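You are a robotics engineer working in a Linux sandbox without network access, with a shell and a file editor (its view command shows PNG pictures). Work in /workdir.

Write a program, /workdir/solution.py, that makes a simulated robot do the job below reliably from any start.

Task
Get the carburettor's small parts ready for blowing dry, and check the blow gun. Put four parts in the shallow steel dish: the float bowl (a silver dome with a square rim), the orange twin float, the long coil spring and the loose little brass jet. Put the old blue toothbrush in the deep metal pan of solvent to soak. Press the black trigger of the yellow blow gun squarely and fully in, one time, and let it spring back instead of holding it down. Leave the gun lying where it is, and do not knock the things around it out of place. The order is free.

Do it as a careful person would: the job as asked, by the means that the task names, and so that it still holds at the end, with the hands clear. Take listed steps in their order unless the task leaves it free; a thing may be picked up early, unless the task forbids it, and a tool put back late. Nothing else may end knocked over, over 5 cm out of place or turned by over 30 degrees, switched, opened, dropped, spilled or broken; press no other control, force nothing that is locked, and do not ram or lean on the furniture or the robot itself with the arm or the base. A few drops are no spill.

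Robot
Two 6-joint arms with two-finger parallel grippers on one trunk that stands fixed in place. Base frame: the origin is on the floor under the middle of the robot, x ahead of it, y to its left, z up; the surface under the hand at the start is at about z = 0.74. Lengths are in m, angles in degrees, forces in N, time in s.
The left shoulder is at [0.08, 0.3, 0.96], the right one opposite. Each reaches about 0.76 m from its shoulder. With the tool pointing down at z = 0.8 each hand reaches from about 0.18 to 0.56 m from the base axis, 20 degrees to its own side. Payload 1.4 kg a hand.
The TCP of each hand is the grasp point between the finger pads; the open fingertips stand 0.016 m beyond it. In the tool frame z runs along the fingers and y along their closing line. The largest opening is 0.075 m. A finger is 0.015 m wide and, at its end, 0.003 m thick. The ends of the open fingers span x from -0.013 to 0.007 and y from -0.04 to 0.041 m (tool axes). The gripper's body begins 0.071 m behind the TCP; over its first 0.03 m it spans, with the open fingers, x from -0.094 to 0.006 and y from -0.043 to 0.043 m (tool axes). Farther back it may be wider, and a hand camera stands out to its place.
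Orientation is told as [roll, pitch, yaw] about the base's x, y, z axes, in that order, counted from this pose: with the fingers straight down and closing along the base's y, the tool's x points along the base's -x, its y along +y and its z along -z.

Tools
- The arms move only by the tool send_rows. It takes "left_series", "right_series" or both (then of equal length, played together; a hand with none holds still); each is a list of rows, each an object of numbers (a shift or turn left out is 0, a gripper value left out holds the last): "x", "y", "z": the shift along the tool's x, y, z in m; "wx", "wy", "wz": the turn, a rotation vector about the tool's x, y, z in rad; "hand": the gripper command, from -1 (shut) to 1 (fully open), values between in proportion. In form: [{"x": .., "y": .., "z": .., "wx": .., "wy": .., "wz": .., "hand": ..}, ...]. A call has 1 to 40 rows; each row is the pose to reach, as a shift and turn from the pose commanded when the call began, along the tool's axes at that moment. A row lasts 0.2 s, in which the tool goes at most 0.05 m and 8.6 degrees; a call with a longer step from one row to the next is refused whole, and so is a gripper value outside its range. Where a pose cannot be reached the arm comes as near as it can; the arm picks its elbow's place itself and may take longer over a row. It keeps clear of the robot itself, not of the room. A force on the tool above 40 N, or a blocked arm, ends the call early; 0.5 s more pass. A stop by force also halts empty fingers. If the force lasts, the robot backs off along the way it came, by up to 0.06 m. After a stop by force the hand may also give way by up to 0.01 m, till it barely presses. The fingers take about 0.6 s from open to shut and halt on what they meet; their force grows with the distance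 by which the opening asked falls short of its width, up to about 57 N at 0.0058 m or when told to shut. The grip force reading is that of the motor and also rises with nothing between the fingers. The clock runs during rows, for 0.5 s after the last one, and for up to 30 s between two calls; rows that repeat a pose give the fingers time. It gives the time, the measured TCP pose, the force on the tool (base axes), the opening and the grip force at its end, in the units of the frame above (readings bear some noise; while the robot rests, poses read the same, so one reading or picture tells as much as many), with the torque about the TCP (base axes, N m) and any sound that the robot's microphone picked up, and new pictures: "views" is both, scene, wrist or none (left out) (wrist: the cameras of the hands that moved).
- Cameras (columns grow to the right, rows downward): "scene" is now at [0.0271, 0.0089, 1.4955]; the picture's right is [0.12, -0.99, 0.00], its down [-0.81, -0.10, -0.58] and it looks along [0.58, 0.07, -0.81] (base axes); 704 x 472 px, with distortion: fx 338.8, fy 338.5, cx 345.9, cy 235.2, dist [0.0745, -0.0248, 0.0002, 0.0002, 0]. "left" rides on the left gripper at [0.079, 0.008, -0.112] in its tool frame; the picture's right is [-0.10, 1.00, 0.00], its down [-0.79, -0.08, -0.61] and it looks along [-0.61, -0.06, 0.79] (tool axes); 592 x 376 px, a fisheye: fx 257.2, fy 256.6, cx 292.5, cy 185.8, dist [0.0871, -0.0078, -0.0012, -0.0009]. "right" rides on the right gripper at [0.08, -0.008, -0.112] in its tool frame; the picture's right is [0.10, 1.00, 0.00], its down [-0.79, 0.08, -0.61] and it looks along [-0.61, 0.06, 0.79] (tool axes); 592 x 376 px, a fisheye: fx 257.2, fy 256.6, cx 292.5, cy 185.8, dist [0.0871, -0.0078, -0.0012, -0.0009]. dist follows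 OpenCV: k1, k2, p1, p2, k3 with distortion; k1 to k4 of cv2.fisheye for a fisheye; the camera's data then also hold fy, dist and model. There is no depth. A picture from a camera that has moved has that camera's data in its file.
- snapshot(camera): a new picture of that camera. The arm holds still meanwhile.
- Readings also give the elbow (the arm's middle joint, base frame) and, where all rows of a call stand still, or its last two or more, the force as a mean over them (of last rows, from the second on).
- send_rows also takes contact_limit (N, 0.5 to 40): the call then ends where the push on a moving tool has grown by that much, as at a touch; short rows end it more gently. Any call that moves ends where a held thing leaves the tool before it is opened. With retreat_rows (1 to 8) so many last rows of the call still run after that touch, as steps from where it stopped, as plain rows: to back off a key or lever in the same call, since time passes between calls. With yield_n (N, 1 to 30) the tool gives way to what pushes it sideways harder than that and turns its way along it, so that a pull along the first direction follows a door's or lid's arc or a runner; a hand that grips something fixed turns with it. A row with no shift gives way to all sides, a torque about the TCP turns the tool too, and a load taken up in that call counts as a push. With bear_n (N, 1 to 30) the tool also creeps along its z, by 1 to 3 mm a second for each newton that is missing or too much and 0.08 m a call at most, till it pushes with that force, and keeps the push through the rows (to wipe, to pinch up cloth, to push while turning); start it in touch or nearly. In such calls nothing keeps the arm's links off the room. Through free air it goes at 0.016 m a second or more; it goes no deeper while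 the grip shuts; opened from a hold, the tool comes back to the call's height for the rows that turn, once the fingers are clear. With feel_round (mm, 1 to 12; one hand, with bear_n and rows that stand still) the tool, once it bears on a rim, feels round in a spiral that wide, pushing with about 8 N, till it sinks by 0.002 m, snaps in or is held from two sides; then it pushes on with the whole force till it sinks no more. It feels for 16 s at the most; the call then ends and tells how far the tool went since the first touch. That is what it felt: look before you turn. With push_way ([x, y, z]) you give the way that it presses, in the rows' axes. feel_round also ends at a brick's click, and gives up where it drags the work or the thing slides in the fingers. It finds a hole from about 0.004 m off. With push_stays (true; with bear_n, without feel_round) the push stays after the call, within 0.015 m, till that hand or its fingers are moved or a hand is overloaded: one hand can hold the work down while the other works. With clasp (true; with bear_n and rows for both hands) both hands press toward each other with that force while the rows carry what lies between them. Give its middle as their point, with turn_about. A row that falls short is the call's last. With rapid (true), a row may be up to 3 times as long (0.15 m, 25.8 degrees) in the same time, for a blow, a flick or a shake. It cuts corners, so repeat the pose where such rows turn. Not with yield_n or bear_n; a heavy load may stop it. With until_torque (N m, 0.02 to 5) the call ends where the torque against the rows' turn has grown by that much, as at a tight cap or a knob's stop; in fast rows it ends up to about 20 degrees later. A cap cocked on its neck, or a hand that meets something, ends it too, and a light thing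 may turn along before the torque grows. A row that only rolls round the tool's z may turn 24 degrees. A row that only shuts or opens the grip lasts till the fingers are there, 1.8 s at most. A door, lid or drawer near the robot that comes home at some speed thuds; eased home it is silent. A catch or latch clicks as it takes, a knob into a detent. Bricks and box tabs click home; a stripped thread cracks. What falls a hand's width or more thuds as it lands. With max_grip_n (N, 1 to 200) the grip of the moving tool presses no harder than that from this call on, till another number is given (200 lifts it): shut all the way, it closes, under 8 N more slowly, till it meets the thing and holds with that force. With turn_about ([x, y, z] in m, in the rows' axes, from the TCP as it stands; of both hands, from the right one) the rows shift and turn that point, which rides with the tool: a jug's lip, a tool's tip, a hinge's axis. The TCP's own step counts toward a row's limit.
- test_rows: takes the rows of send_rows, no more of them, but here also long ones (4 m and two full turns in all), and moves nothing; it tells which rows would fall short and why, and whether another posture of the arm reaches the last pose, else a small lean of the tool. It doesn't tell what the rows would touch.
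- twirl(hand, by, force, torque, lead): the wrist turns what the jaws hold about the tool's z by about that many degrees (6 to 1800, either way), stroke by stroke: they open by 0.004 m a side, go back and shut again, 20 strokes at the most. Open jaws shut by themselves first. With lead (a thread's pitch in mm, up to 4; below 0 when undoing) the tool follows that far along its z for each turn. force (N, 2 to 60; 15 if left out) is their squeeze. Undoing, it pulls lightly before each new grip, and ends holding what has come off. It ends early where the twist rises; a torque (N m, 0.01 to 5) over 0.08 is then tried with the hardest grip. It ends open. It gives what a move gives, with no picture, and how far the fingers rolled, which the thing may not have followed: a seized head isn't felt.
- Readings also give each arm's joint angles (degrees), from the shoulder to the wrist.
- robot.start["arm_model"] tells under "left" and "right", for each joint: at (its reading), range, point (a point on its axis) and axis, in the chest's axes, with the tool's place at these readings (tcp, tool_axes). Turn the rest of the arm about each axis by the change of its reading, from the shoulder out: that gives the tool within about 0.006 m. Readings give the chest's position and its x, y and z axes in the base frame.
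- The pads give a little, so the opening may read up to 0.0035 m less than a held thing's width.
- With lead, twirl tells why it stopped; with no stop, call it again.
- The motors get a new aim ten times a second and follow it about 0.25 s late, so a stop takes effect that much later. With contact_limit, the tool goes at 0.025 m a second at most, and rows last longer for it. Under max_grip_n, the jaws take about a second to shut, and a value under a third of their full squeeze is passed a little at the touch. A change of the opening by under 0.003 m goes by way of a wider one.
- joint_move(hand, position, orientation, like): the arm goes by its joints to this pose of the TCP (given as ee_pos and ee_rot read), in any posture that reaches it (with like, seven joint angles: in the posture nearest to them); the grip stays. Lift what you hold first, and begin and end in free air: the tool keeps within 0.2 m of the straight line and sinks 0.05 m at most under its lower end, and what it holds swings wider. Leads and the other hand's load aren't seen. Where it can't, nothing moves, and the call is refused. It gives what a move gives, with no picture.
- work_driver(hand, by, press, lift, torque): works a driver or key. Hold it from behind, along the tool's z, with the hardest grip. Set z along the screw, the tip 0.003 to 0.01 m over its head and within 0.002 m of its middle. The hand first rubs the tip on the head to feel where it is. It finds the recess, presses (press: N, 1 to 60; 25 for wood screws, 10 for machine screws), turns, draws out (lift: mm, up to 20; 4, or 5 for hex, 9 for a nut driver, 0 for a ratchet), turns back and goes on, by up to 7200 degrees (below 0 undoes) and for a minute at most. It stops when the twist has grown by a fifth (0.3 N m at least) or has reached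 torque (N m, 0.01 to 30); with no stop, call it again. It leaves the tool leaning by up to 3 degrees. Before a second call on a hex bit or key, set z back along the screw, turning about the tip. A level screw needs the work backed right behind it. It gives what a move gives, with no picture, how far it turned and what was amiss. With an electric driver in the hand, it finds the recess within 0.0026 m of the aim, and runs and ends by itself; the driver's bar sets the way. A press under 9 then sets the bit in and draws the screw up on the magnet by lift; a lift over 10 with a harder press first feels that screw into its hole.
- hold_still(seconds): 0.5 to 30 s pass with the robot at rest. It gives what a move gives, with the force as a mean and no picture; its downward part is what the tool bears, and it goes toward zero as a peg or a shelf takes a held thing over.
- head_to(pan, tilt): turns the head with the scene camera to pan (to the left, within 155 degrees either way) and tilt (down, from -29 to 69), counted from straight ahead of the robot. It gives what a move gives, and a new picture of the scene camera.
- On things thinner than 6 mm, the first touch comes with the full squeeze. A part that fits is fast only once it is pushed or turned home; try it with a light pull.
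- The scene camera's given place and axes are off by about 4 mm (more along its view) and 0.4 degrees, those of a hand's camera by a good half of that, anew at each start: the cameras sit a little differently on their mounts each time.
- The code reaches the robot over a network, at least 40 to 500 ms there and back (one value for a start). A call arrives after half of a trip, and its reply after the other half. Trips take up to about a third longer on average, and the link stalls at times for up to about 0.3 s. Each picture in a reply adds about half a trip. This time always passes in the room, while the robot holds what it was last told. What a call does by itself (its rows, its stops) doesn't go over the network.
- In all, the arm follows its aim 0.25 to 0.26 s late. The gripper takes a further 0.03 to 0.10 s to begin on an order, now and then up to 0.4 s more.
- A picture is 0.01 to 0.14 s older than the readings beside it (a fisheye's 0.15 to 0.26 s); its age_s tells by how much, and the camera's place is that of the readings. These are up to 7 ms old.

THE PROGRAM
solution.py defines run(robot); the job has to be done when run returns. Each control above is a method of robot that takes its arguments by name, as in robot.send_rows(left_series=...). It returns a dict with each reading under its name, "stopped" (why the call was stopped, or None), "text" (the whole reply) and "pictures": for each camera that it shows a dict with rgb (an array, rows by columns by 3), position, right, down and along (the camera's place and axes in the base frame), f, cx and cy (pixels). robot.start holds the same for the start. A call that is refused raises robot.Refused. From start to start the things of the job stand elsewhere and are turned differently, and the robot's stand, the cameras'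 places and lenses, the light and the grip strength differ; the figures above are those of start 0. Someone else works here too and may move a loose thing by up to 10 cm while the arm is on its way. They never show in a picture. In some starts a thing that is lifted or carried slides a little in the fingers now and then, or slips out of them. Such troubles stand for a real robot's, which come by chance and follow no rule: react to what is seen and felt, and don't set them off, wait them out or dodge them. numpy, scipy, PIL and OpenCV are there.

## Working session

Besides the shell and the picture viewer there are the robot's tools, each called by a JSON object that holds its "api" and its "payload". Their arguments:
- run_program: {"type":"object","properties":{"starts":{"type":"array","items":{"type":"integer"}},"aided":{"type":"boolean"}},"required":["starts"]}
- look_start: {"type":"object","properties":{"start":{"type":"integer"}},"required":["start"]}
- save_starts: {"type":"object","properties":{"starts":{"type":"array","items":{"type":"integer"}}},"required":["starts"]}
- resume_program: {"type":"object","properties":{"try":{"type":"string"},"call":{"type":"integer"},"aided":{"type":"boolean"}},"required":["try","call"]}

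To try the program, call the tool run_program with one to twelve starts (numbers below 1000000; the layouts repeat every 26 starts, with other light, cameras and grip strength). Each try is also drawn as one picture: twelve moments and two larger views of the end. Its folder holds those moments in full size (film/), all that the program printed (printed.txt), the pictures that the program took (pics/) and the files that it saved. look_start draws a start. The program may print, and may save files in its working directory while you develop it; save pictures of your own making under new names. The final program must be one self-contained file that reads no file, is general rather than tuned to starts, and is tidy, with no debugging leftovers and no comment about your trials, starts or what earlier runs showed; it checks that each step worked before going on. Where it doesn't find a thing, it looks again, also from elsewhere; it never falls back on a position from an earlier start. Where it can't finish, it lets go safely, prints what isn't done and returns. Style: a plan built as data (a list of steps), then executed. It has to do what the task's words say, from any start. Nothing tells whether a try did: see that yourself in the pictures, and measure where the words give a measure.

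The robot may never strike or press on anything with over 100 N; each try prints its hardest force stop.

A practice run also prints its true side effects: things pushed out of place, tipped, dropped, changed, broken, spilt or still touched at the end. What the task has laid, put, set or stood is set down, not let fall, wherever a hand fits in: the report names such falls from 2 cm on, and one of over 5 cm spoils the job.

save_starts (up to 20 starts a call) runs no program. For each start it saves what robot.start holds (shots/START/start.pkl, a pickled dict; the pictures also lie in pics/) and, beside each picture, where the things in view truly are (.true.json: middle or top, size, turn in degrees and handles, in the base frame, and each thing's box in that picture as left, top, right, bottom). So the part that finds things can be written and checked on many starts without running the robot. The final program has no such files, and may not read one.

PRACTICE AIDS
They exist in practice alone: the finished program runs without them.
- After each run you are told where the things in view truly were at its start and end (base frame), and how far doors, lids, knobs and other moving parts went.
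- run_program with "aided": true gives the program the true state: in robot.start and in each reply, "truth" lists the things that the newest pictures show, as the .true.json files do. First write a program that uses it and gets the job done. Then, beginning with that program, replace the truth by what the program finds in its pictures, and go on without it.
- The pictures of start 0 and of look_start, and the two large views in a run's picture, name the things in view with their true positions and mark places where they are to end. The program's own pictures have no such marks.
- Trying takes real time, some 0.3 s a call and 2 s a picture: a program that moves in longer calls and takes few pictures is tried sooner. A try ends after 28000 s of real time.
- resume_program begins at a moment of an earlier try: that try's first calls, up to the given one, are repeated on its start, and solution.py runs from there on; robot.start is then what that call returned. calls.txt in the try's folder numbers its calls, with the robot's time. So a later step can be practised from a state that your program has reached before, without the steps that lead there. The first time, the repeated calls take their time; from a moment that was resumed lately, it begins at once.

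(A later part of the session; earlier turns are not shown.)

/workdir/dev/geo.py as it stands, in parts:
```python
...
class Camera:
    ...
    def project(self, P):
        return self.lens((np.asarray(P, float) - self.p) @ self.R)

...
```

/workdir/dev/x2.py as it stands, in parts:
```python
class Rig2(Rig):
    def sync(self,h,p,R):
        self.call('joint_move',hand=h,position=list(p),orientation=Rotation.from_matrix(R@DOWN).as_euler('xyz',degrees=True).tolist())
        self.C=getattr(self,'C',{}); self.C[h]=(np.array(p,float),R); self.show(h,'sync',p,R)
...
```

View /workdir/tmp/m.png

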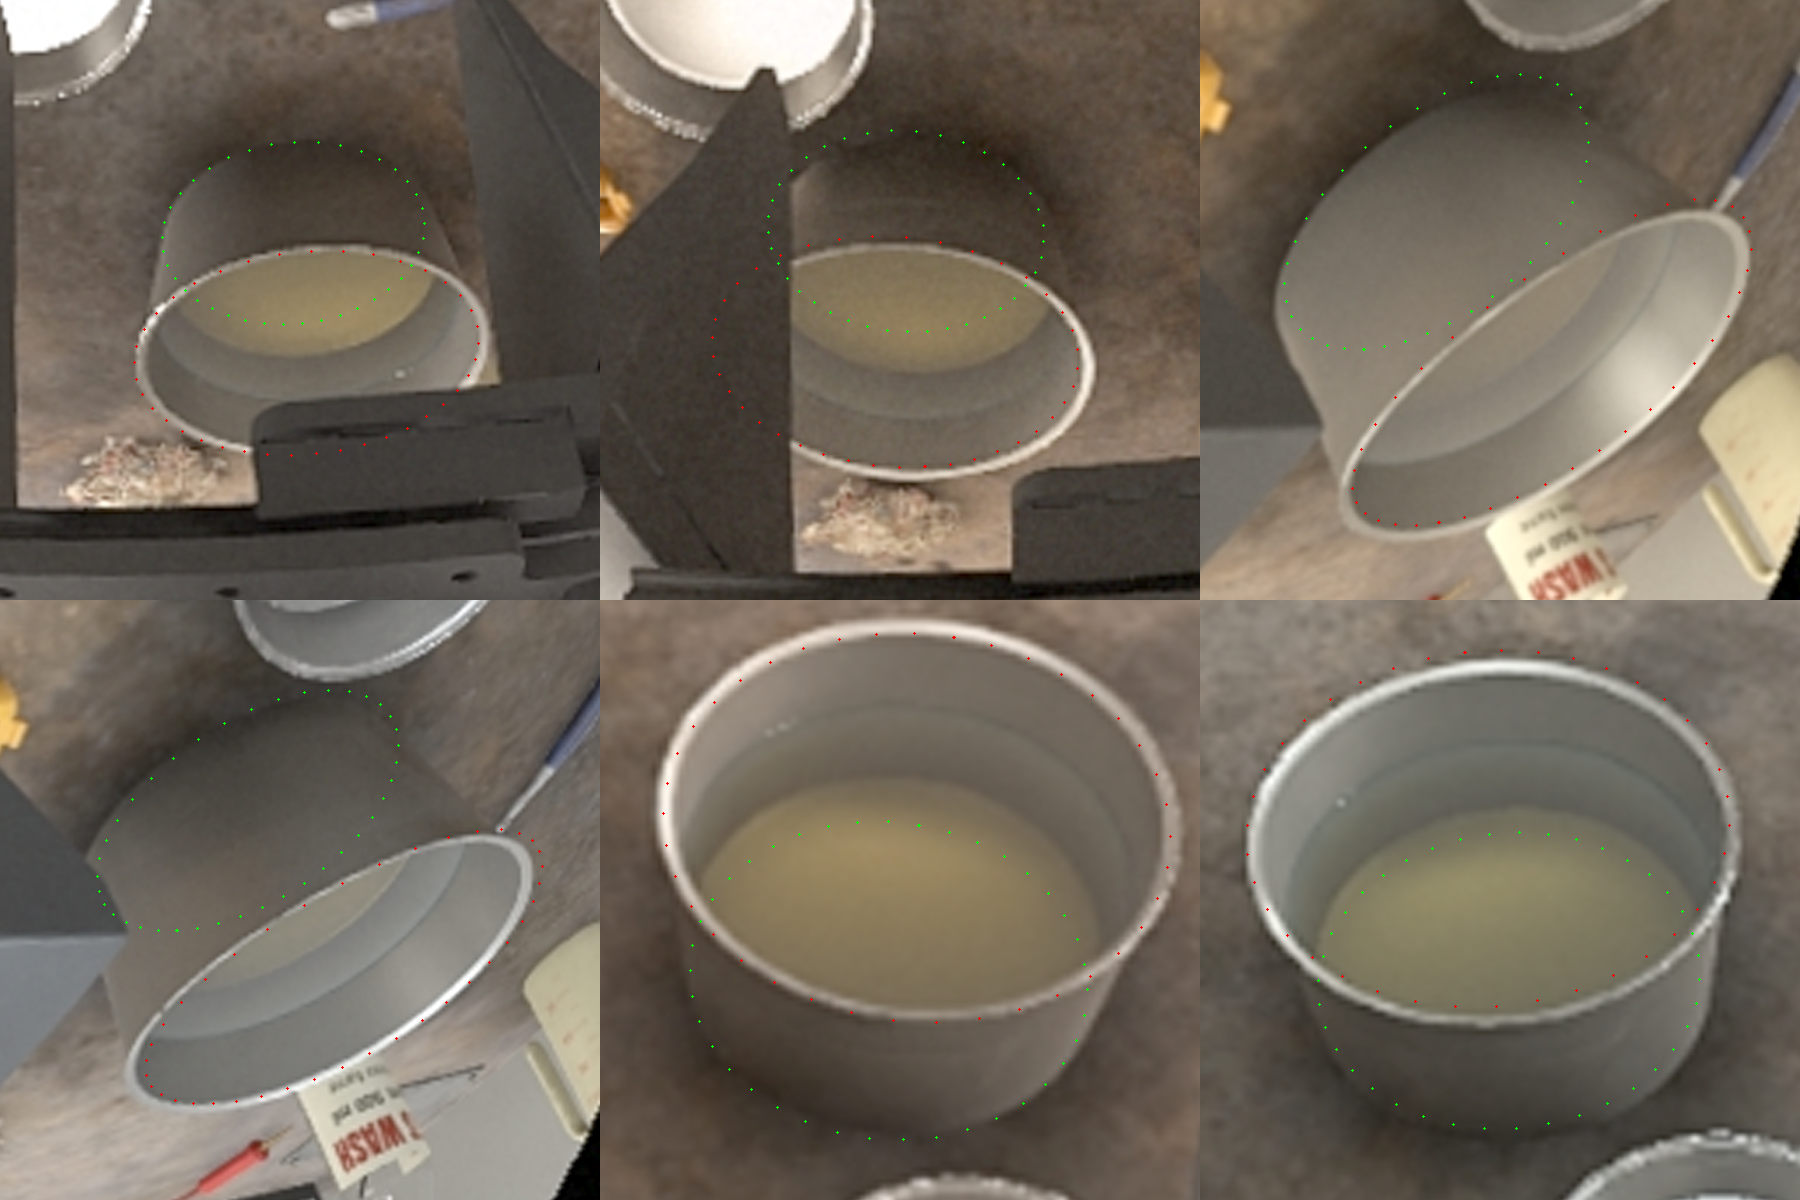

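```bash
mkdir -p /workdir/src; cd /workdir/src; cat > a_base.py <<'E'
"""Put the carburettor's parts in the dish, soak the toothbrush and test the blow gun.

The head camera gives a map of the bench. Each hand picture is matched to the bench's grain in
that map, which tells where the hand truly is. Things are found by colour and outline, and grips
are chosen among many by reach and clearance. The job itself is the list PLAN at the end.
Lengths are in m; angles are in rad unless they are said to be degrees.
"""
from dataclasses import dataclass
from itertools import product

import cv2
import numpy as np
from scipy.optimize import least_squares
from scipy.spatial.transform import Rotation

BENCH = 0.74
UP = np.array([0.0, 0.0, 1.0])
DOWN = np.diag([-1.0, 1.0, -1.0])
SIGN = {"left": 1.0, "right": -1.0}

# Things as they lie, in their own axes: blocks of (x, y, half length, half width, turn, height).
BLOCKS = {
    "bowl": [(0, 0, 0.0285, 0.0285, 0, 0.003), (0, 0, 0.025, 0.025, 0, 0.024),
             (0, 0, 0.013, 0.013, 0, 0.038)],
    "float": [(0, 0.0143, 0.014, 0.0062, 0, 0.017), (0, -0.0143, 0.014, 0.0062, 0, 0.017),
              (0.012, 0, 0.002, 0.013, 0, 0.012), (0.0175, 0, 0.004, 0.006, 0, 0.013)],
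    "spring": [(0, 0, 0.036, 0.007, 0, 0.015)],
    "jet": [(0.0045, 0, 0.0095, 0.0024, 0, 0.006), (-0.009, 0, 0.0045, 0.0036, 0, 0.007)],
    "brush": [(-0.036, 0, 0.035, 0.007, 0, 0.009), (-0.083, 0, 0.012, 0.007, 0, 0.009),
              (0.03, 0, 0.03, 0.0035, 0, 0.009), (0.078, 0, 0.017, 0.006, 0, 0.016)],
    "gun": [(0, 0, 0.048, 0.0125, 0, 0.021), (0.045, -0.0215, 0.034, 0.0105, -1.29, 0.021),
            (0.011, -0.0383, 0.03, 0.0027, 0.09, 0.017), (0.0655, -0.094, 0.041, 0.002, -1.29, 0.013)],
}
# Round vessels: radius at the floor, radius at the rim, height.
TUBS = {"dish": (0.065, 0.073, 0.041), "pan": (0.086, 0.098, 0.1)}


class Trouble(Exception):
    """A step has not worked and may be tried again."""


# ---------------------------------------------------------------- poses

def about(axis, angle):
    """Rotation matrices about the x, y or z axis (0, 1, 2)."""
    angle = np.asarray(angle, float)
    i, j = (axis + 1) % 3, (axis + 2) % 3
    m = np.zeros(angle.shape + (3, 3))
    m[..., axis, axis] = 1
    m[..., i, i] = m[..., j, j] = np.cos(angle)
    m[..., j, i], m[..., i, j] = np.sin(angle), -np.sin(angle)
    return m


def turn(vector):
    return Rotation.from_rotvec(vector).as_matrix()


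def turn_of(matrix):
    return Rotation.from_matrix(matrix).as_rotvec()


def pose(place, axes):
    """4 x 4 poses from places and rotation matrices."""
    place = np.asarray(place, float)
    m = np.zeros(np.broadcast_shapes(place.shape[:-1], axes.shape[:-2]) + (4, 4))
    m[..., :3, :3], m[..., :3, 3], m[..., 3, 3] = axes, place, 1
    return m


def shifted(poses, shift):
    return pose(poses[..., :3, 3] + shift, poses[..., :3, :3])


def carry(poses, points):
    """Points given in the axes of each pose, in the outer axes."""
    return points @ np.swapaxes(poses[..., :3, :3], -1, -2) + poses[..., None, :3, 3]


def facing(yaw, lean):
    """Tool axes with a level closing line; with a lean over 0 the fingers point ahead."""
    return about(2, yaw) @ about(1, -np.asarray(lean)) @ DOWN


def combinations(*values):
    return [v.ravel() for v in np.meshgrid(*values, indexing="ij")]


@dataclass
class Thing:
    name: str
    xy: np.ndarray
    yaw: float = 0.0
    score: float = 0.0

    @property
    def pose(self):
        return pose([*self.xy, BENCH], about(2, self.yaw))

    def distance(self, points):
        """How far points are from the thing's surface."""
        x, y, z = np.moveaxis((points - self.pose[:3, 3]) @ about(2, self.yaw), -1, 0)
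        if self.name in TUBS:
            floor, rim, height = TUBS[self.name]
            r, flare = np.hypot(x, y) - floor, rim - floor
            t = np.clip((r * flare + z * height) / (flare ** 2 + height ** 2), 0, 1)
            return np.hypot(r - t * flare, z - t * height) - 0.002
        least = np.inf
        for bx, by, length, width, angle, height in BLOCKS[self.name]:
            c, s = np.cos(angle), np.sin(angle)
            a = np.abs(c * (x - bx) + s * (y - by)) - length
            b = np.abs(c * (y - by) - s * (x - bx)) - width
            outside = np.sqrt(sum(np.maximum(d, 0) ** 2 for d in (a, b, z - height)))
            least = np.minimum(least, outside + np.minimum(np.maximum(np.maximum(a, b), z - height), 0))
        return least


def block_points(block, levels, spacing=1.0):
    """Points round a block's sides at these shares of its height."""
    x, y, length, width, angle, height = block
    a, b, z = combinations(*(np.linspace(-h, h, int(2 * h / spacing) + 2) for h in (length, width)),
                           np.multiply(levels, height))
    rim = (np.abs(a) == length) | (np.abs(b) == width)
    return np.column_stack([a, b, z])[rim] @ about(2, angle).T + [x, y, 0]


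def thing_points(name):
    return np.vstack([block_points(block, (0, 1), 0.009) for block in BLOCKS[name]])

E
cat > c_plan.py <<'E'
from a_base import *

# ---------------------------------------------------------------- the arm's geometry

UPPER, FORE, KINK, WRIST = 0.264, 0.2522, np.radians(13.76), 0.074
HAND = np.array([0.044, 0.0, 0.1663])
LOWEST = np.radians([-100, -60, 30, -86, 8, -115])
HIGHEST = np.radians([100, 110, 170, 86, 172, 115])
STAND_FRONT, STAND_TOP = 0.166, 0.852
WIDEST = 0.075


def shoulder(side):
    return np.array([0.06, 0.3 * SIGN[side], 0.96])


def forward(side, joints):
    """The tool's poses at these joint angles."""
    s = SIGN[side]
    a, b, c, d, e, f = np.moveaxis(joints, -1, 0)
    links = ((UPPER, b), (FORE, b + c - KINK), (WRIST, b + c + d))
    r = 0.02 + sum(length * np.sin(angle) for length, angle in links)
    z = sum(length * np.cos(angle) for length, angle in links)
    axes = (about(2, -s * a) @ about(1, b + c + d - np.pi) @ about(0, s * (e - np.pi / 2))
            @ about(2, s * f) @ DOWN)
    return pose(shoulder(side) + np.stack([r * np.cos(a), -s * r * np.sin(a), z], -1) + axes @ HAND, axes)


def inverse(side, poses):
    """The joint angles of these poses; out of reach, the elbow comes out straight."""
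    s, axes = SIGN[side], poses[..., :3, :3]
    x, y, z = np.moveaxis(poses[..., :3, 3] - axes @ HAND - shoulder(side), -1, 0)
    heading = np.arctan2(y, x)
    m = about(2, -heading) @ axes @ DOWN
    pitch = np.arctan2(m[..., 0, 2], m[..., 2, 2])
    r, z = np.hypot(x, y) - 0.02 + WRIST * np.sin(pitch), z + WRIST * np.cos(pitch)
    bend = np.arccos(np.clip((r * r + z * z - UPPER ** 2 - FORE ** 2) / (2 * UPPER * FORE), -1, 1))
    b = np.arctan2(r, z) - np.arctan2(FORE * np.sin(bend), UPPER + FORE * np.cos(bend))
    return np.stack([-s * heading, b, bend + KINK, pitch + np.pi - b - bend - KINK,
                     np.pi / 2 - s * np.arcsin(np.clip(m[..., 1, 2], -1, 1)),
                     s * np.arctan2(m[..., 1, 0], m[..., 1, 1])], -1)


def strain(joints):
    """A cost that grows near the joints' limits and is infinite beyond them."""
    room = np.degrees(np.minimum(joints - LOWEST, HIGHEST - joints))
    near = np.maximum(1 - room / [10, 10, 25, 10, 15, 10], 0)
    return np.where(room.min(-1) < 0, np.inf, 3 * (near ** 2).sum(-1))


def hand_balls(opening):
    """The fingers, the gripper's body and the camera as balls (x, y, z, radius) in tool axes."""
    balls = []
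    for z in np.linspace(0.016, -0.061, 12):
        heel = -0.006 - 0.95 * (0.016 - z)
        thick = np.interp(-z, [-0.016, 0, 0.03, 0.06], [0.003, 0.007, 0.018, 0.035])
        for side, (x, y) in product((-1, 1), ((0.006, 0), (0.006, thick), (heel, 0), (heel, thick),
                                              (heel / 2, thick))):
            balls.append((x, side * (opening / 2 + y), z, 0))
    half = max(0.056, opening / 2 + 0.038) - 0.016
    balls += [(x, y, -0.076, 0.019) for x in np.linspace(-0.079, -0.009, 4) for y in np.linspace(-half, half, 6)]
    balls += [(-0.044, 0, z, r) for z, r in ((-0.115, 0.036), (-0.15, 0.04), (-0.19, 0.05))]
    balls += [(x, 0, -0.12, 0.012) for x in (0.01, 0.03, 0.05)] + [(0.086, 0, -0.121, 0.022)]
    return np.array(balls)


def held_balls(name, held):
    """A thing whose pose in the tool's axes is held, as balls in those axes."""
    return np.pad(carry(held, thing_points(name)), ((0, 0), (0, 1)))


def clearance(poses, balls, things, bench=True):
    """For each pose, the least gap between the balls and the things, the stand and the bench.

    With bench false, the points that have no radius may touch the bench.
    """
    points = carry(poses, balls[:, :3])
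    ahead, above = points[..., 0] - STAND_FRONT, points[..., 2] - STAND_TOP
    gap = np.hypot(np.maximum(ahead, 0), np.maximum(above, 0)) - 0.004
    gap = np.minimum(gap, np.where((balls[:, 3] > 0) | bench, points[..., 2] - BENCH, np.inf))
    for thing in things:
        gap = np.minimum(gap, thing.distance(points))
    return (gap - balls[:, 3]).min(-1)


def crowding(gap, wanted, least):
    """A cost that grows as a gap shrinks under the wanted one and is infinite under the least."""
    return np.where(gap < least, np.inf, 4 * np.maximum((wanted - gap) / (wanted - least), 0) ** 2)


def cheapest(costs, further, batch=120, batches=40):
    """The index and cost of the best choice; further(indices) adds the costs that take long."""
    best, order = (None, np.inf), np.argsort(costs)
    for k in range(0, min(len(order), batch * batches), batch):
        some = order[k:k + batch]
        some = some[costs[some] < best[1]]
        if not len(some):
            break
        total = costs[some] + further(some)
        if total.min() < best[1]:
            best = (some[total.argmin()], total.min())
    return best


# ---------------------------------------------------------------- choosing grips and places

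@dataclass
class Grip:
    """A way to hold a thing: the tool's pose in the thing's axes, and the jaws' widths."""
    tool: np.ndarray
    width: float
    opening: float
    cost: float


# Ways to hold: place along the thing, turn in degrees, width, opening, fingertips' height, cost.
HOLDS = {
    "bowl": [(0, a, 0.051, WIDEST, 0.006, 0) for a in (0, 90, 180, 270)],
    "float": [(0, a + off, 0.041, 0.066, 0.002, (off / 12) ** 2)
              for a in (0, 180) for off in (0, -8, 8, -16, 16)]
             + [(0.006, a + off, 0.03, 0.062, 0.002, 2.5 + (off / 12) ** 2)
                for a in (90, 270) for off in (0, -8, 8)],
    "spring": [(x, a + off, 0.014, opening, 0.0, abs(x) * 50 + (off / 12) ** 2 + (0.04 - opening) * 50)
               for x in (0, -0.01, 0.01, -0.02, 0.02) for a in (0, 180) for off in (0, -12, 12)
               for opening in (0.04, 0.03)],
    "jet": [(-0.005, a + off, 0.006, 0.028, -0.002, (off / 12) ** 2) for a in (0, 180) for off in (0, -12, 12)],
    "brush": [(x, a + off, 0.014 if x < 0 else 0.008, 0.04, -0.001, (off / 9) ** 2 + cost)
              for x, cost in ((-0.072, 0.5), (-0.06, 0.1), (-0.048, 0), (-0.03, 0), (-0.012, 0.1),
                              (0.01, 1), (0.03, 2), (0.05, 3))
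              for a in (0, 180) for off in (0, -10, 10)],
    "gun": [(-0.005, a, 0.053, WIDEST, 0.004, 0) for a in (0, 180)],
}
LEANS = np.radians([-30, -20, -10, 0, 10, 20, 30, 35, 40, 44, 48])
SQUEEZE_LINE = -0.0148
RELEASE = 0.012


def grips(name):
    """All the grips that are considered for a thing."""
    found = []
    for (x, angle, width, opening, height, cost), lean in product(HOLDS[name], LEANS):
        axes = facing(np.radians(angle), lean)
        place = np.array([x, SQUEEZE_LINE if name == "gun" else 0, 0]) - axes @ [-0.003, 0, 0.01]
        place[2] = height + 0.016 * np.cos(lean) + 0.006 * abs(np.sin(lean))
        found.append(Grip(pose(place, axes), width, opening, cost + ((np.degrees(lean) - 15) / 40) ** 2))
    return found


def grip_costs(arm, places, options, others):
    """The cost of each grip on a thing that lies at each of these poses: (grips, poses)."""
    costs = np.empty((len(options), len(places)))
    for cost, grip in zip(costs, options):
        way = shifted((places @ grip.tool)[:, None], np.outer([0, 0.025, HOVER], UP))
        cost[:] = grip.cost + strain(arm.joints_for(way)).max(-1)
        able = np.isfinite(cost)
        if able.any():
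            gap = clearance(way[able], hand_balls(grip.opening), others, bench=False).min(-1)
            cost[able] += crowding(gap, 0.018, 0.002)
    return costs


def possible_grips(arm, thing, others):
    """The grips that this arm can take on a thing where it lies, as (cost, grip), best first."""
    options = grips(thing.name)
    costs = grip_costs(arm, thing.pose[None], options, others)[:, 0]
    return [(costs[k], options[k]) for k in np.argsort(costs) if np.isfinite(costs[k])]


HOVER = 0.055


def way_into_dish(arm, name, grip, dish, others):
    """The best place in the dish for a held part: cost, and tool poses from there up and out."""
    steps = np.arange(-0.056, 0.057, 0.004 if name == "bowl" else 0.007)
    x, y, yaw = combinations(steps, steps, np.radians(np.arange(0, 360, 15)))
    places = pose(np.column_stack([x, y, 0 * x]) + [*dish.xy, BENCH + 0.004], about(2, yaw))
    outline = thing_points(name)
    points = carry(places, outline[outline[:, 2] == 0])
    to_wall = TUBS["dish"][0] - np.linalg.norm(points[..., :2] - dish.xy, axis=-1).max(-1)
    fits = to_wall > 0.002
    places, points, gap = places[fits], points[fits], to_wall[fits]
    for thing in others:
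        gap = np.minimum(gap, thing.distance(points).min(-1))
    # Parts keep to the side, so that the next ones find room.
    cost = crowding(gap, 0.007, -0.002) + (0.055 - np.hypot(x, y)[fits]) * (60 if name == "bowl" else 30)
    tools, costs = [], []
    for tip in np.radians([0] if name == "bowl" else [0, -15, 15, -30, 30]):
        tipped = grip.tool @ pose([0, 0, 0], about(1, tip))
        heights = carry(tipped @ np.linalg.inv(grip.tool), outline)[:, 2]
        tools.append(places @ shifted(tipped, -heights.min() * UP))
        costs.append(cost + 200 * (heights.mean() - heights.min() - outline[:, 2].mean()))
    ways = shifted(np.concatenate(tools)[:, None], np.outer([0, 0.025, HOVER], UP))
    balls = hand_balls(min(grip.width + RELEASE, WIDEST))
    best, cost = cheapest(
        np.concatenate(costs) + strain(arm.joints_for(ways[:, ::2])).max(-1),
        lambda k: crowding(clearance(ways[k, 0], balls, [dish, *others], bench=False), 0.009, 0.001))
    return cost, None if best is None else ways[best]


def brush_rests(pan):
    """Poses of the brush with its head on the pan's floor and its handle at the rim, with costs."""
    slope, heading, roll = combinations(np.radians([31, 35, 40, 46, 53]), np.radians(np.arange(0, 360, 10)),
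                                        np.radians(np.arange(-120, 121, 12)))
    _, rim, height = TUBS["pan"]
    out = np.minimum(height / np.tan(slope) + 0.008 / np.sin(slope) - rim + 0.004, 0.073)
    head = np.column_stack([out * np.cos(heading), out * np.sin(heading), 0 * out]) + [*pan.xy, BENCH + 0.011]
    axes = about(2, heading) @ about(1, slope) @ about(0, roll)
    return pose(head - axes @ [0.095, 0, 0.006], axes), (np.degrees(slope) - 31) / 6 + 0.25 * roll ** 2


def way_into_pan(arm, grip, pan, others, bound=np.inf):
    """The best rest in the pan for the held brush: cost, and tool poses from there up and out."""
    rests, cost = brush_rests(pan)
    back = shoulder(arm.side) * [1, 1, 0] - [*pan.xy, 0]
    rise = np.outer([0, 0.03, 0.06, 0.09, 0.115], UP) + np.outer([0, 0, 0.003, 0.008, 0.015], back / np.linalg.norm(back))
    ways = shifted((rests @ grip.tool)[:, None], rise)
    cost = cost + strain(arm.joints_for(ways[:, ::4])).max(-1)
    # The fingertips are to stay out of the solvent.
    cost += 100 * np.maximum(BENCH + 0.062 - carry(ways[:, 0], np.array([[0, 0, 0.016]]))[:, 0, 2], 0)
    balls = hand_balls(grip.width + RELEASE)
    brush = held_balls("brush", np.linalg.inv(grip.tool))

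    def tightness(k):
        return (crowding(clearance(ways[k, :2], balls, [pan, *others]).min(-1), 0.016, 0.004)
                + crowding(clearance(ways[k, 1:], brush, [pan]).min(-1), 0.004, -0.001))

    best, cost = cheapest(np.where(cost < bound, cost, np.inf), tightness, 40, 12)
    return cost, None if best is None else ways[best]

E
cat > ../dev/truth.py <<'E'
import json,sys
sys.path.insert(0,'/workdir/src')
from a_base import *
NAMES={'float bowl':'bowl','twin float':'float','slide spring':'spring','main jet':'jet','old toothbrush':'brush','steel parts dish':'dish','wash pan':'pan','blow gun':'gun'}
def from_truth(ts):
    W={}
    for t in ts:
        n=NAMES.get(t['name'])
        if not n: continue
        xy=np.array(t['centre'][:2]); yaw=np.radians(t['yaw'])
        if n=='float': yaw+=np.pi; xy=xy-0.0037*np.array([np.cos(yaw),np.sin(yaw)])
        if n=='jet': yaw+=np.pi/2
        if n=='gun':
            yaw+=np.radians(91); xy=xy+about(2,yaw)[:2,:2]@[0.012,0.060]; yaw-=np.radians(16)
        W[n]=Thing(n,xy,yaw)
    return W
def truth(s):
    return from_truth([t for c in ('scene','left','right') for t in json.load(open(f'/workdir/shots/{s%26}/pics/000_{c}.true.json'))['things']])
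E
cat > ../dev/p1.py <<'E'
from truth import *
from c_plan import *
import time
class FA:
    def __init__(s,side): s.side=side
    def joints_for(s,p): return inverse(s.side,p)
A={k:FA(k) for k in SIGN}
def desc(g):
    z=g.tool[:3,2]; x=-g.tool[:3,0]; y=g.tool[:3,1]
    return f"x{g.tool[0,3]*1000:.0f} a{np.degrees(np.arctan2(-y[0],y[1])):.0f} l{np.degrees(np.arcsin(x[2])):.0f}"
if __name__=='__main__':
  for s in range(26):
    W=truth(s); out=[]; t0=time.time()
    for n in ('gun','bowl','float','spring','jet'):
        oth=[t for k,t in W.items() if k!=n]
        best=(np.inf,)
        for side in SIGN:
            G=possible_grips(A[side],W[n],oth)
            if not G or G[0][0]>best[0]: continue
            c,g=G[0]
            c2,way=(0,None) if n=='gun' else way_into_dish(A[side],n,g,W['dish'],[t for t in oth if t.name!='dish'])
            if c+min(c2,50)<best[0]: best=(c+min(c2,50),c,c2,side,g,way)
        if len(best)==1: out.append(n+' NONE'); continue
        _,c,c2,side,g,way=best
        out.append(f"{n} {side[0]} {c:.1f}+{c2:.1f} {desc(g)}")
        if way is not None:
            P=way[0]@np.linalg.inv(g.tool); W[n]=Thing(n,P[:2,3],np.arctan2(P[1,0],P[0,0]))
    t1=time.time()
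    oth=[t for k,t in W.items() if k!='brush']; best=(np.inf,)
    G=possible_grips(A['left'],W['brush'],oth)
    for c,g in G:
        if c>best[0]: break
        c2,way=way_into_pan(A['left'],g,W['pan'],[],best[0]-c)
        if c+c2<best[0]: best=(c+c2,c,c2,g,way)
    if len(best)>1:
        _,c,c2,g,way=best; P=way[0]@np.linalg.inv(g.tool)
        out.append(f"brush {c:.1f}+{c2:.1f} {desc(g)} sl{-np.degrees(np.arcsin(P[2,0])):.0f}")
    else: out.append(f'brush NONE {len(G)} {G[0][0] if G else 0:.1f}')
    print(s,' | '.join(out),f'{t1-t0:.0f}s {time.time()-t1:.0f}s',flush=True)
E
cd ../dev; python3 p1.py
```

```text
0 gun l 0.0+0.0 x-11 a-0 l20 | bowl r 0.0+2.0 x-6 a-0 l20 | float r 1.4+0.5 x9 a180 l48 | spring l 0.4+8.2 x-1 a-0 l-10 | jet r 0.0+2.1 x-11 a-0 l20 | brush 0.8+5.5 x-51 a180 l44 sl40 2s 2s
1 gun l 0.0+0.0 x-11 a-0 l20 | bowl r 0.0+2.0 x-5 a-0 l10 | float r 0.8+0.6 x-8 a-8 l35 | spring l 0.8+3.4 x2 a-0 l30 | jet r 0.0+4.9 x-11 a-0 l20 | brush 0.3+2.6 x-68 a-0 l35 sl35 2s 1s
2 gun l 0.1+0.0 x-8 a-0 l-0 | bowl r 1.1+4.6 x-1 a180 l-20 | float r 0.0+1.3 x6 a180 l20 | spring l 1.4+11.5 x-1 a-0 l-10 | jet r 2.0+2.2 x2 a168 l30 | brush 0.2+0.3 x-7 a180 l10 sl31 2s 1s
3 gun l 0.0+0.0 x-11 a-0 l20 | bowl r 0.2+2.0 x-3 a-0 l-0 | float r 0.1+0.6 x8 a180 l30 | spring l 0.1+5.6 x-8 a-0 l30 | jet l 0.2+2.9 x-8 a-0 l-0 | brush 0.6+2.8 x-80 a-0 l30 sl46 2s 1s
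4 gun l 0.0+0.0 x-11 a-0 l20 | bowl r 0.0+2.0 x6 a180 l20 | float r 1.0+0.6 x-9 a8 l44 | spring r 0.0+6.5 x-6 a-0 l20 | jet r 0.0+4.7 x-11 a-0 l20 | brush NONE 18 2.9 2s 0s
5 gun l 0.0+0.0 x-11 a-0 l20 | bowl r 0.0+2.0 x-0 a90 l10 | float r 0.1+0.6 x8 a180 l30 | spring l 0.0+6.6 x-6 a-0 l20 | jet l 0.2+2.9 x-8 a-0 l-0 | brush 2.8+5.8 x-51 a180 l48 sl40 2s 2s
6 gun l 0.0+0.0 x-11 a-0 l20 | bowl r 0.0+2.0 x-5 a-0 l10 | float r 0.8+0.6 x-8 a-8 l35 | spring l 0.8+3.4 x2 a-0 l30 | jet r 0.0+4.9 x-11 a-0 l20 | brush 0.3+2.6 x-68 a-0 l35 sl35 2s 1s
7 gun l 0.0+0.0 x-11 a-0 l20 | bowl r 0.0+2.0 x0 a-90 l10 | float r 0.0+0.8 x-6 a-0 l20 | spring l 0.7+6.9 x-9 a-0 l44 | jet l 0.2+3.4 x-8 a-0 l-0 | brush 0.6+2.9 x-80 a-0 l30 sl46 2s 2s
8 gun l 0.0+0.0 x-11 a-0 l20 | bowl l 0.0+2.0 x0 a-90 l20 | float r 0.0+1.2 x6 a180 l20 | spring l 1.4+6.4 x1 a168 l-10 | jet l 0.2+2.2 x-8 a-0 l-0 | brush 0.1+2.7 x-6 a180 l20 sl31 2s 2s
9 gun l 0.0+0.0 x-11 a-0 l20 | bowl r 0.0+2.0 x0 a-90 l20 | float r 2.8+0.6 x-9 a8 l48 | spring r 0.0+6.5 x6 a180 l20 | jet r 0.0+4.7 x-11 a-0 l20 | brush NONE 27 1.8 2s 0s
10 gun l 0.0+0.0 x-11 a-0 l20 | bowl r 0.0+2.0 x-0 a90 l10 | float r 0.5+0.6 x-8 a-0 l35 | spring l 0.8+4.8 x-5 a180 l10 | jet l 0.2+2.7 x-8 a-0 l-0 | brush 0.6+2.9 x-80 a-0 l30 sl46 2s 1s
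11 gun l 0.1+0.0 x-8 a-0 l-0 | bowl r 0.0+2.0 x-5 a-0 l10 | float r 0.0+0.8 x-6 a-0 l20 | spring l 2.7+4.2 x16 a-168 l20 | jet r 1.8+3.9 x-6 a12 l-10 | brush 0.0+0.2 x-54 a-0 l20 sl31 2s 0s
12 gun l 0.1+0.0 x-8 a-0 l-0 | bowl r 0.0+2.0 x-0 a90 l10 | float r 0.0+0.8 x-6 a-0 l20 | spring l 2.2+5.0 x7 a-168 l30 | jet r 1.8+3.0 x-6 a12 l-10 | brush 0.0+0.1 x-54 a-0 l20 sl31 2s 0s
13 gun l 0.0+0.0 x-11 a-0 l20 | bowl r 0.0+2.0 x0 a-90 l10 | float r 0.0+0.8 x-6 a-0 l20 | spring l 0.0+6.6 x-6 a-0 l20 | jet l 0.2+3.4 x-8 a-0 l-0 | brush 0.6+2.8 x-80 a-0 l30 sl46 2s 3s
14 gun l 0.0+0.0 x-11 a-0 l20 | bowl r 0.0+2.0 x-0 a90 l10 | float r 0.0+1.2 x6 a180 l20 | spring l 1.6+7.7 x11 a180 l-10 | jet r 0.2+2.2 x-8 a-0 l-0 | brush 2.3+2.6 x-51 a180 l44 sl46 2s 2s
15 gun l 0.0+0.0 x-11 a-0 l20 | bowl r 0.0+2.0 x-0 a90 l10 | float r 0.0+0.8 x-6 a-0 l20 | spring l 1.1+6.8 x5 a-168 l10 | jet l 0.2+3.4 x-8 a-0 l-0 | brush 0.1+0.6 x-56 a-0 l30 sl31 2s 0s
16 gun l 0.0+0.0 x-11 a-0 l20 | bowl r 0.0+2.0 x6 a180 l20 | float r 5.5+0.8 x7 a98 l44 | spring r 0.0+7.0 x-6 a-0 l20 | jet r 0.0+3.0 x-11 a-0 l20 | brush NONE 34 1.8 1s 1s
17 gun l 0.0+0.0 x-11 a-0 l20 | bowl r 0.0+2.0 x5 a180 l10 | float r 2.6+0.6 x6 a-90 l30 | spring r 0.8+5.7 x1 a-0 l-20 | jet l 0.2+3.2 x-8 a-0 l-0 | brush 0.1+2.3 x-7 a180 l10 sl35 2s 2s
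18 gun l 0.0+0.0 x-11 a-0 l20 | bowl r 0.0+2.0 x-6 a-0 l20 | float r 0.9+0.5 x9 a172 l40 | spring r 0.8+8.7 x-1 a180 l-20 | jet r 0.2+2.9 x-8 a-0 l-0 | brush 0.6+2.8 x-80 a-0 l30 sl46 2s 1s
19 gun l 0.0+0.0 x-11 a-0 l20 | bowl r 0.0+2.0 x6 a180 l20 | float r 0.4+0.6 x-9 a-0 l40 | spring r 0.0+6.8 x5 a180 l10 | jet l 0.0+2.2 x-11 a-0 l20 | brush 1.8+9.3 x-40 a170 l35 sl46 1s 3s
20 gun l 0.0+0.0 x-11 a-0 l20 | bowl r 0.0+2.0 x-0 a90 l10 | float r 0.1+0.6 x8 a180 l30 | spring l 0.1+5.2 x-8 a-0 l30 | jet r 0.0+3.5 x-11 a-0 l20 | brush 0.9+2.6 x-63 a180 l40 sl46 2s 2s
21 gun l 0.0+0.0 x-11 a-0 l20 | bowl r 0.0+2.0 x-0 a90 l10 | float r 0.0+0.8 x-6 a-0 l20 | spring l 1.1+6.8 x5 a-168 l10 | jet l 0.2+3.4 x-8 a-0 l-0 | brush 0.1+0.6 x-56 a-0 l30 sl31 2s 0s
22 gun l 0.0+0.0 x-11 a-0 l20 | bowl r 0.0+2.0 x-5 a-0 l10 | float r 0.8+0.6 x-8 a-8 l35 | spring l 0.8+3.4 x2 a-0 l30 | jet r 0.0+4.9 x-11 a-0 l20 | brush 0.3+2.6 x-68 a-0 l35 sl35 1s 1s
23 gun l 0.0+0.0 x-11 a-0 l20 | bowl r 0.0+2.0 x-0 a90 l10 | float r 0.6+0.6 x-8 a-8 l30 | spring l 0.1+5.2 x8 a180 l30 | jet l 0.0+2.2 x-11 a-0 l20 | brush NONE 19 3.3 2s 0s
24 gun l 0.1+0.0 x-8 a-0 l-0 | bowl r 0.0+2.0 x-5 a-0 l10 | float r 0.0+0.8 x-6 a-0 l20 | spring l 2.7+4.2 x16 a-168 l20 | jet r 1.8+3.9 x-6 a12 l-10 | brush 0.0+0.2 x-54 a-0 l20 sl31 2s 0s
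25 gun l 0.0+0.0 x-11 a-0 l20 | bowl r 0.0+2.0 x-0 a90 l10 | float r 0.0+0.8 x-6 a-0 l20 | spring l 0.4+5.6 x8 a180 l30 | jet l 0.2+3.4 x-8 a-0 l-0 | brush 0.8+2.7 x-64 a180 l35 sl46 2s 2s
```

```bash
cd /workdir; cat > dev/t7.py <<'E'
import pickle,sys
sys.path.insert(0,'dev')
from geo import *
from scipy.ndimage import map_coordinates
for h in ('right','left'):
    D=[pickle.load(open(f'shots/{s}/start.pkl','rb')) for s in range(40)]
    m=np.mean([np.log(d['pictures'][h]['rgb'][...,0]+8.) for d in D],0)
    Ps=[];Rs=[]
    for d in D:
        c=Camera(d['pictures'][h]);Rt=Rotation.from_euler('xyz',d[h+'_ee_rot'],degrees=True).as_matrix()@DOWN
        Ps.append(Rt.T@(c.p-d[h+'_ee_pos']));Rs.append(Rt.T@c.R)
    c.p=np.mean(Ps,0);c.R=Rotation.from_matrix(Rs).mean().as_matrix(); print(h,c.p,np.std(Ps,0))
    for s in (-1,1):
        o=[];n=[]
        for z in (0.012,0.006,0,-0.01,-0.02,-0.03,-0.04,-0.05):
            t0=np.interp(-z,[-0.016,0,0.03,0.06],[0.003,0.007,0.018,0.035])
            t=t0+np.arange(-0.007,0.007,0.0002)
            px=c.project(np.c_[0*t+0.006,s*(0.0375+t),0*t+z]); v=np.gradient(map_coordinates(m,px.T[::-1],order=3)); w=np.maximum(v-0.4*v.max(),0)
            o.append((w*t).sum()/w.sum())
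            t=np.arange(-0.007,0.007,0.0002)
            px=c.project(np.c_[0*t-0.006-0.95*(0.016-z),s*(0.0375+t),0*t+z]); v=-np.gradient(map_coordinates(m,px.T[::-1],order=3)); w=np.maximum(v-0.4*v.max(),0)
            n.append((w*t).sum()/w.sum())
        t=np.arange(0.008,0.024,0.0002)
        px=c.project(np.c_[0*t+0.006,0*t+s*0.039,t]); v=np.gradient(map_coordinates(m,px.T[::-1],order=3)); w=np.maximum(v-0.4*v.max(),0)
        print(s,np.round(np.array(o)*1000,1),np.round(np.array(n)*1000,1),(w*t).sum()/w.sum())
E
python3 dev/t7.py
```

```text
right [ 0.07956599 -0.00782507 -0.11207842] [0.0004099  0.00051053 0.00018479]
-1 [ 4.6  5.2  5.9  7.8 11.6 15.7 20.  23.7] [ 1.1  1.1  1.4  2.2  2.8  4.3 -0.2  4.2] 0.014295638028757872
1 [ 3.9  4.5  6.3  7.1 10.9 14.4 19.3 23.9] [0.6 0.5 0.6 1.3 2.3 2.7 3.6 5.9] 0.016225521491499733
left [ 0.07958538  0.00783521 -0.11111083] [0.0005171  0.00050235 0.00019007]
-1 [ 4.1  3.7  5.2  6.5 11.7 16.1 20.7 26.8] [0.6 1.3 1.2 2.  2.2 3.2 4.  2.7] 0.013367602881235924
1 [ 4.2  4.1  5.6  7.6 11.  15.3 20.  24.3] [ 2.5  0.7  1.1  2.   2.7  2.4 -3.   4.1] 0.015030117596650709
```

```bash
cd /workdir/src; cat > b_view.py <<'E'
from a_base import *

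# ---------------------------------------------------------------- pictures

def blur(image, sigma):
    return cv2.GaussianBlur(image, (0, 0), sigma)


def masked_blur(image, mask, sigma):
    weight = mask.astype(np.float32)
    total = blur(weight, sigma) + 1e-4
    if image.ndim == 3:
        weight, total = weight[..., None], total[..., None]
    return blur(image * weight, sigma) / total


def sample(image, pixels):
    pixels = pixels.astype(np.float32)
    return cv2.remap(image, pixels[..., 0], pixels[..., 1], cv2.INTER_LINEAR)


def grid(low, high, step, height=0.0):
    """Points of a level plane at this height over the bench; rows run along x, columns along y."""
    x, y = np.meshgrid(*(np.arange(a, b + step / 2, step) for a, b in zip(low, high)), indexing="ij")
    return np.dstack([x, y, np.full_like(x, BENCH + height)])


class View:
    """A picture with its lens, its camera's pose, and a mask of the pixels that show the room."""

    def __init__(self, picture):
        self.rgb = np.asarray(picture["rgb"], np.float32)
        axes = np.column_stack([picture["right"], picture["down"], picture["along"]])
        self.pose = pose(picture["position"], turn(turn_of(axes)))
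        self.focal = np.array([picture["f"], picture.get("fy", picture["f"])])
        self.centre = np.array([picture["cx"], picture["cy"]])
        self.fisheye = picture.get("model") == "fisheye"
        self.dist = np.asarray(picture.get("dist", np.zeros(5)), float)
        v, u = np.indices(self.rgb.shape[:2])
        in_circle = np.hypot(u - self.centre[0], v - self.centre[1]) < 1.2 * self.focal[0]
        self.mask = (in_circle | (not self.fisheye)).astype(np.float32)
        self.matched = False

    @property
    def eye(self):
        return self.pose[:3, 3]

    def pixels(self, points, camera=None):
        camera = self.pose if camera is None else camera
        q, k = (points - camera[:3, 3]) @ camera[:3, :3], self.dist
        r = np.hypot(q[..., 0], q[..., 1]) + 1e-12
        if self.fisheye:
            t = np.arctan2(r, q[..., 2])
            scale = np.polyval([k[3], k[2], k[1], k[0], 1], np.minimum(t * t, 2))
        else:
            t = r / np.maximum(q[..., 2], 1e-3)
            scale = np.polyval([k[4], k[1], k[0], 1], np.minimum(t * t, 3))
        return np.clip(q[..., :2] * (t * scale / r)[..., None] * self.focal + self.centre, -9999, 9999)

    def shows(self, points):
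        return sample(self.mask, self.pixels(points)) > 0.99

    def hide(self, pixels, margin=5):
        hull = cv2.convexHull(np.round(pixels).astype(np.int32))
        cv2.fillConvexPoly(self.mask, hull, 0)
        cv2.polylines(self.mask, [hull], True, 0, 2 * margin)

    def onto(self, points, height):
        """Where points appear on the level plane at this height over the bench."""
        rays = points - self.eye
        return self.eye[:2] + rays[..., :2] * (BENCH + height - self.eye[2]) / np.minimum(rays[..., 2:], -0.01)


class BenchMap:
    """The bench's grain as the head camera sees it; hand pictures are matched to it."""
    LOW, HIGH, STEP, PATCH = (0.13, -0.7), (1.05, 0.7), 0.002, 12

    def __init__(self, view):
        self.points = grid(self.LOW, self.HIGH, self.STEP)
        self.grain = self.grain_of(view)[0]

    def grain_of(self, view):
        logs = np.log(blur(view.rgb, 0.7) + 8)
        flat = sample(np.dstack([logs.mean(2), 1.5 * (logs[..., 0] - logs[..., 2])]), view.pixels(self.points))
        pixel_size = ((self.points - view.eye) ** 2).sum(2) / (view.eye[2] - BENCH) / view.focal[0]
        seen = view.shows(self.points) & (pixel_size < 0.009)
        grain = masked_blur(flat, seen, 1) - masked_blur(flat, seen, 5)
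        strength = np.sqrt(masked_blur((grain ** 2).sum(2), seen, 3) + 0.015 ** 2)
        return grain * (seen / strength)[..., None], seen

    def pairs(self, view, reach):
        """Patches of the bench: where the view puts them, and where the map has them."""
        grain, seen = self.grain_of(view)
        h, size = self.PATCH, 2 * self.PATCH + 1
        padded = cv2.copyMakeBorder(self.grain, reach, reach, reach, reach, cv2.BORDER_CONSTANT)
        whole = cv2.blur(seen.astype(np.float32), (size, size))[h:-h, h:-h] > 0.85
        stride = max(5, int(np.sqrt(whole.sum() / 260)))
        found = []
        for i, j in np.argwhere(whole[::stride, ::stride]) * stride:
            fit = cv2.matchTemplate(padded[i:i + size + 2 * reach, j:j + size + 2 * reach],
                                    grain[i:i + size, j:j + size], cv2.TM_CCORR_NORMED)
            _, peak, _, (b, a) = cv2.minMaxLoc(fit)
            if peak > 0.4 and 0 < a < 2 * reach and 0 < b < 2 * reach:
                before, after = np.array([fit[a - 1, b], fit[a, b - 1]]), np.array([fit[a + 1, b], fit[a, b + 1]])
                shift = (before - after) / (before + after - 2 * peak - 1e-6) / 2 + [a - reach, b - reach]
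                found.append(self.points[i + h, j + h] + [[0, 0, 0], [*shift * self.STEP, 0]])
        return np.swapaxes(np.reshape(found, (-1, 2, 3)), 0, 1)

    def match(self, view, pivot):
        """Correct the view's pose, mostly by a turn about the pivot, and tell whether that worked."""
        first = view.pose
        for reaches in ((14, 4), (45, 12, 4)):
            view.matched = all(self.refine(view, first, pivot, reach) for reach in reaches)
            if view.matched:
                break
            view.pose = first
        return view.matched

    def refine(self, view, first, pivot, reach):
        seen, mapped = self.pairs(view, reach)
        if len(seen) < 25:
            return False
        rays = (seen - view.eye) @ view.pose[:3, :3]

        def camera(change):
            return pose(pivot + change[:3], turn(change[3:])) @ shifted(first, -pivot)

        def misses(change):
            eye, d = camera(change)[:3, 3], rays @ camera(change)[:3, :3].T
            return (eye + d * (BENCH - eye[2]) / d[:, 2:] - mapped)[:, :2]

        # Begin with the patches that have shifted as their neighbours have.
        shift = mapped - seen
        neighbours = np.argsort(np.linalg.norm(seen[:, None] - seen, axis=2), axis=1)[:, :15]
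        miss, change = np.linalg.norm(shift - np.median(shift[neighbours], axis=1), axis=1), np.zeros(6)
        for scale in (0.004, 0.008, 0.004, 0.002, 0.0015, 0.0015):
            weight = 1 / (1 + (miss[:, None] / scale) ** 2) / 0.002
            change = least_squares(lambda c: np.r_[(misses(c) * weight).ravel(), c[:3] / 0.01, c[3:] / 0.06],
                                   change, method="lm").x
            miss = np.linalg.norm(misses(change), axis=1)
        view.pose = camera(change)
        return (miss < 0.0025).sum() >= max(20, len(miss) * (0.5 if reach < 10 else 0.2))


def finger_edges():
    """Points on the outline of the open fingers in tool axes, and each a step along that outline."""
    z = np.linspace(0.011, -0.04, 18)
    knots = [-0.012, -0.006, 0, 0.01, 0.02, 0.03, 0.04]
    back = np.interp(-z, knots, [0.0038, 0.0045, 0.0055, 0.0075, 0.0113, 0.0154, 0.02])
    lines = []
    for side in (-1, 1):
        lines += [np.column_stack([0 * z + 0.006, side * (WIDEST / 2 + back), z])[::side],
                  np.column_stack([0.95 * z - 0.0212, side * (WIDEST / 2 + 0.0013 - 0.06 * z), z])[::-side]]
    return np.vstack([line[:-1] for line in lines]), np.vstack([line[1:] for line in lines])


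def fit_mount(views, mount):
    """The hand camera's pose in tool axes, shifted so that the open fingers fit their outline."""
    start, end = finger_edges()
    along = views[0].pixels(end, mount) - views[0].pixels(start, mount)
    across = 1.3 * along[:, ::-1] * [1, -1] / np.linalg.norm(along, axis=1)[:, None]
    for step in (0.001, 0.00025):
        shifts = np.column_stack(combinations(*[np.arange(-7, 8) * step] * 3))
        pixels = views[0].pixels((start + end) / 2 - shifts[:, None], mount)
        fit = 0
        for view in views:
            logs = np.log(blur(view.rgb, 0.8) + 8)
            warm = 2 * logs[..., 0] - logs[..., 2]
            fit = fit + np.tanh(sample(warm, pixels + across) - sample(warm, pixels - across)).sum(1)
        mount = shifted(mount, shifts[fit.argmax()])
    return mount

E
cat > ../dev/t8.py <<'E'
import pickle,time
from truth import *
from b_view import *
A=[]
for s in range(40):
    d=pickle.load(open(f'../shots/{s}/start.pkl','rb')); o=[]
    for h in SIGN:
        v=View(d['pictures'][h]); T=pose(d[h+'_ee_pos'],Rotation.from_euler('xyz',d[h+'_ee_rot'],degrees=True).as_matrix()@DOWN)
        m=np.linalg.inv(T)@v.pose
        o+=list((fit_mount([v],m)-m)[:3,3]*1000)
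    A.append(o)
A=np.array(A);print(A[:12],A.mean(0),A.std(0))
L=pickle.load(open('../runs/003_start11/log.pkl','rb'))
for n,kw,d in L:
    for h in SIGN:
        if h in d['pictures'] and d.get(h+'_gripper_width')==0.075:
            v=View(d['pictures'][h]); T=pose(d[h+'_ee_pos'],Rotation.from_euler('xyz',d[h+'_ee_rot'],degrees=True).as_matrix()@DOWN)
            m=np.linalg.inv(T)@v.pose
            print(h,np.round(fit_mount([v],m)[:3,3]*1000,1),end='; ')
E
cd ../dev; python3 t8.py
```

```text
Traceback (most recent call last):
  File "/workdir/dev/t8.py", line 10, in <module>
    o+=list((fit_mount([v],m)-m)[:3,3]*1000)
             ~~~~~~~~~^^^^^^^
  File "/workdir/src/b_view.py", line 159, in fit_mount
    start, end = finger_edges()
                 ~~~~~~~~~~~~^^
  File "/workdir/src/b_view.py", line 152, in finger_edges
    lines += [np.column_stack([0 * z + 0.006, side * (WIDEST / 2 + back), z])[::side],
                                                      ^^^^^^
NameError: name 'WIDEST' is not defined
```

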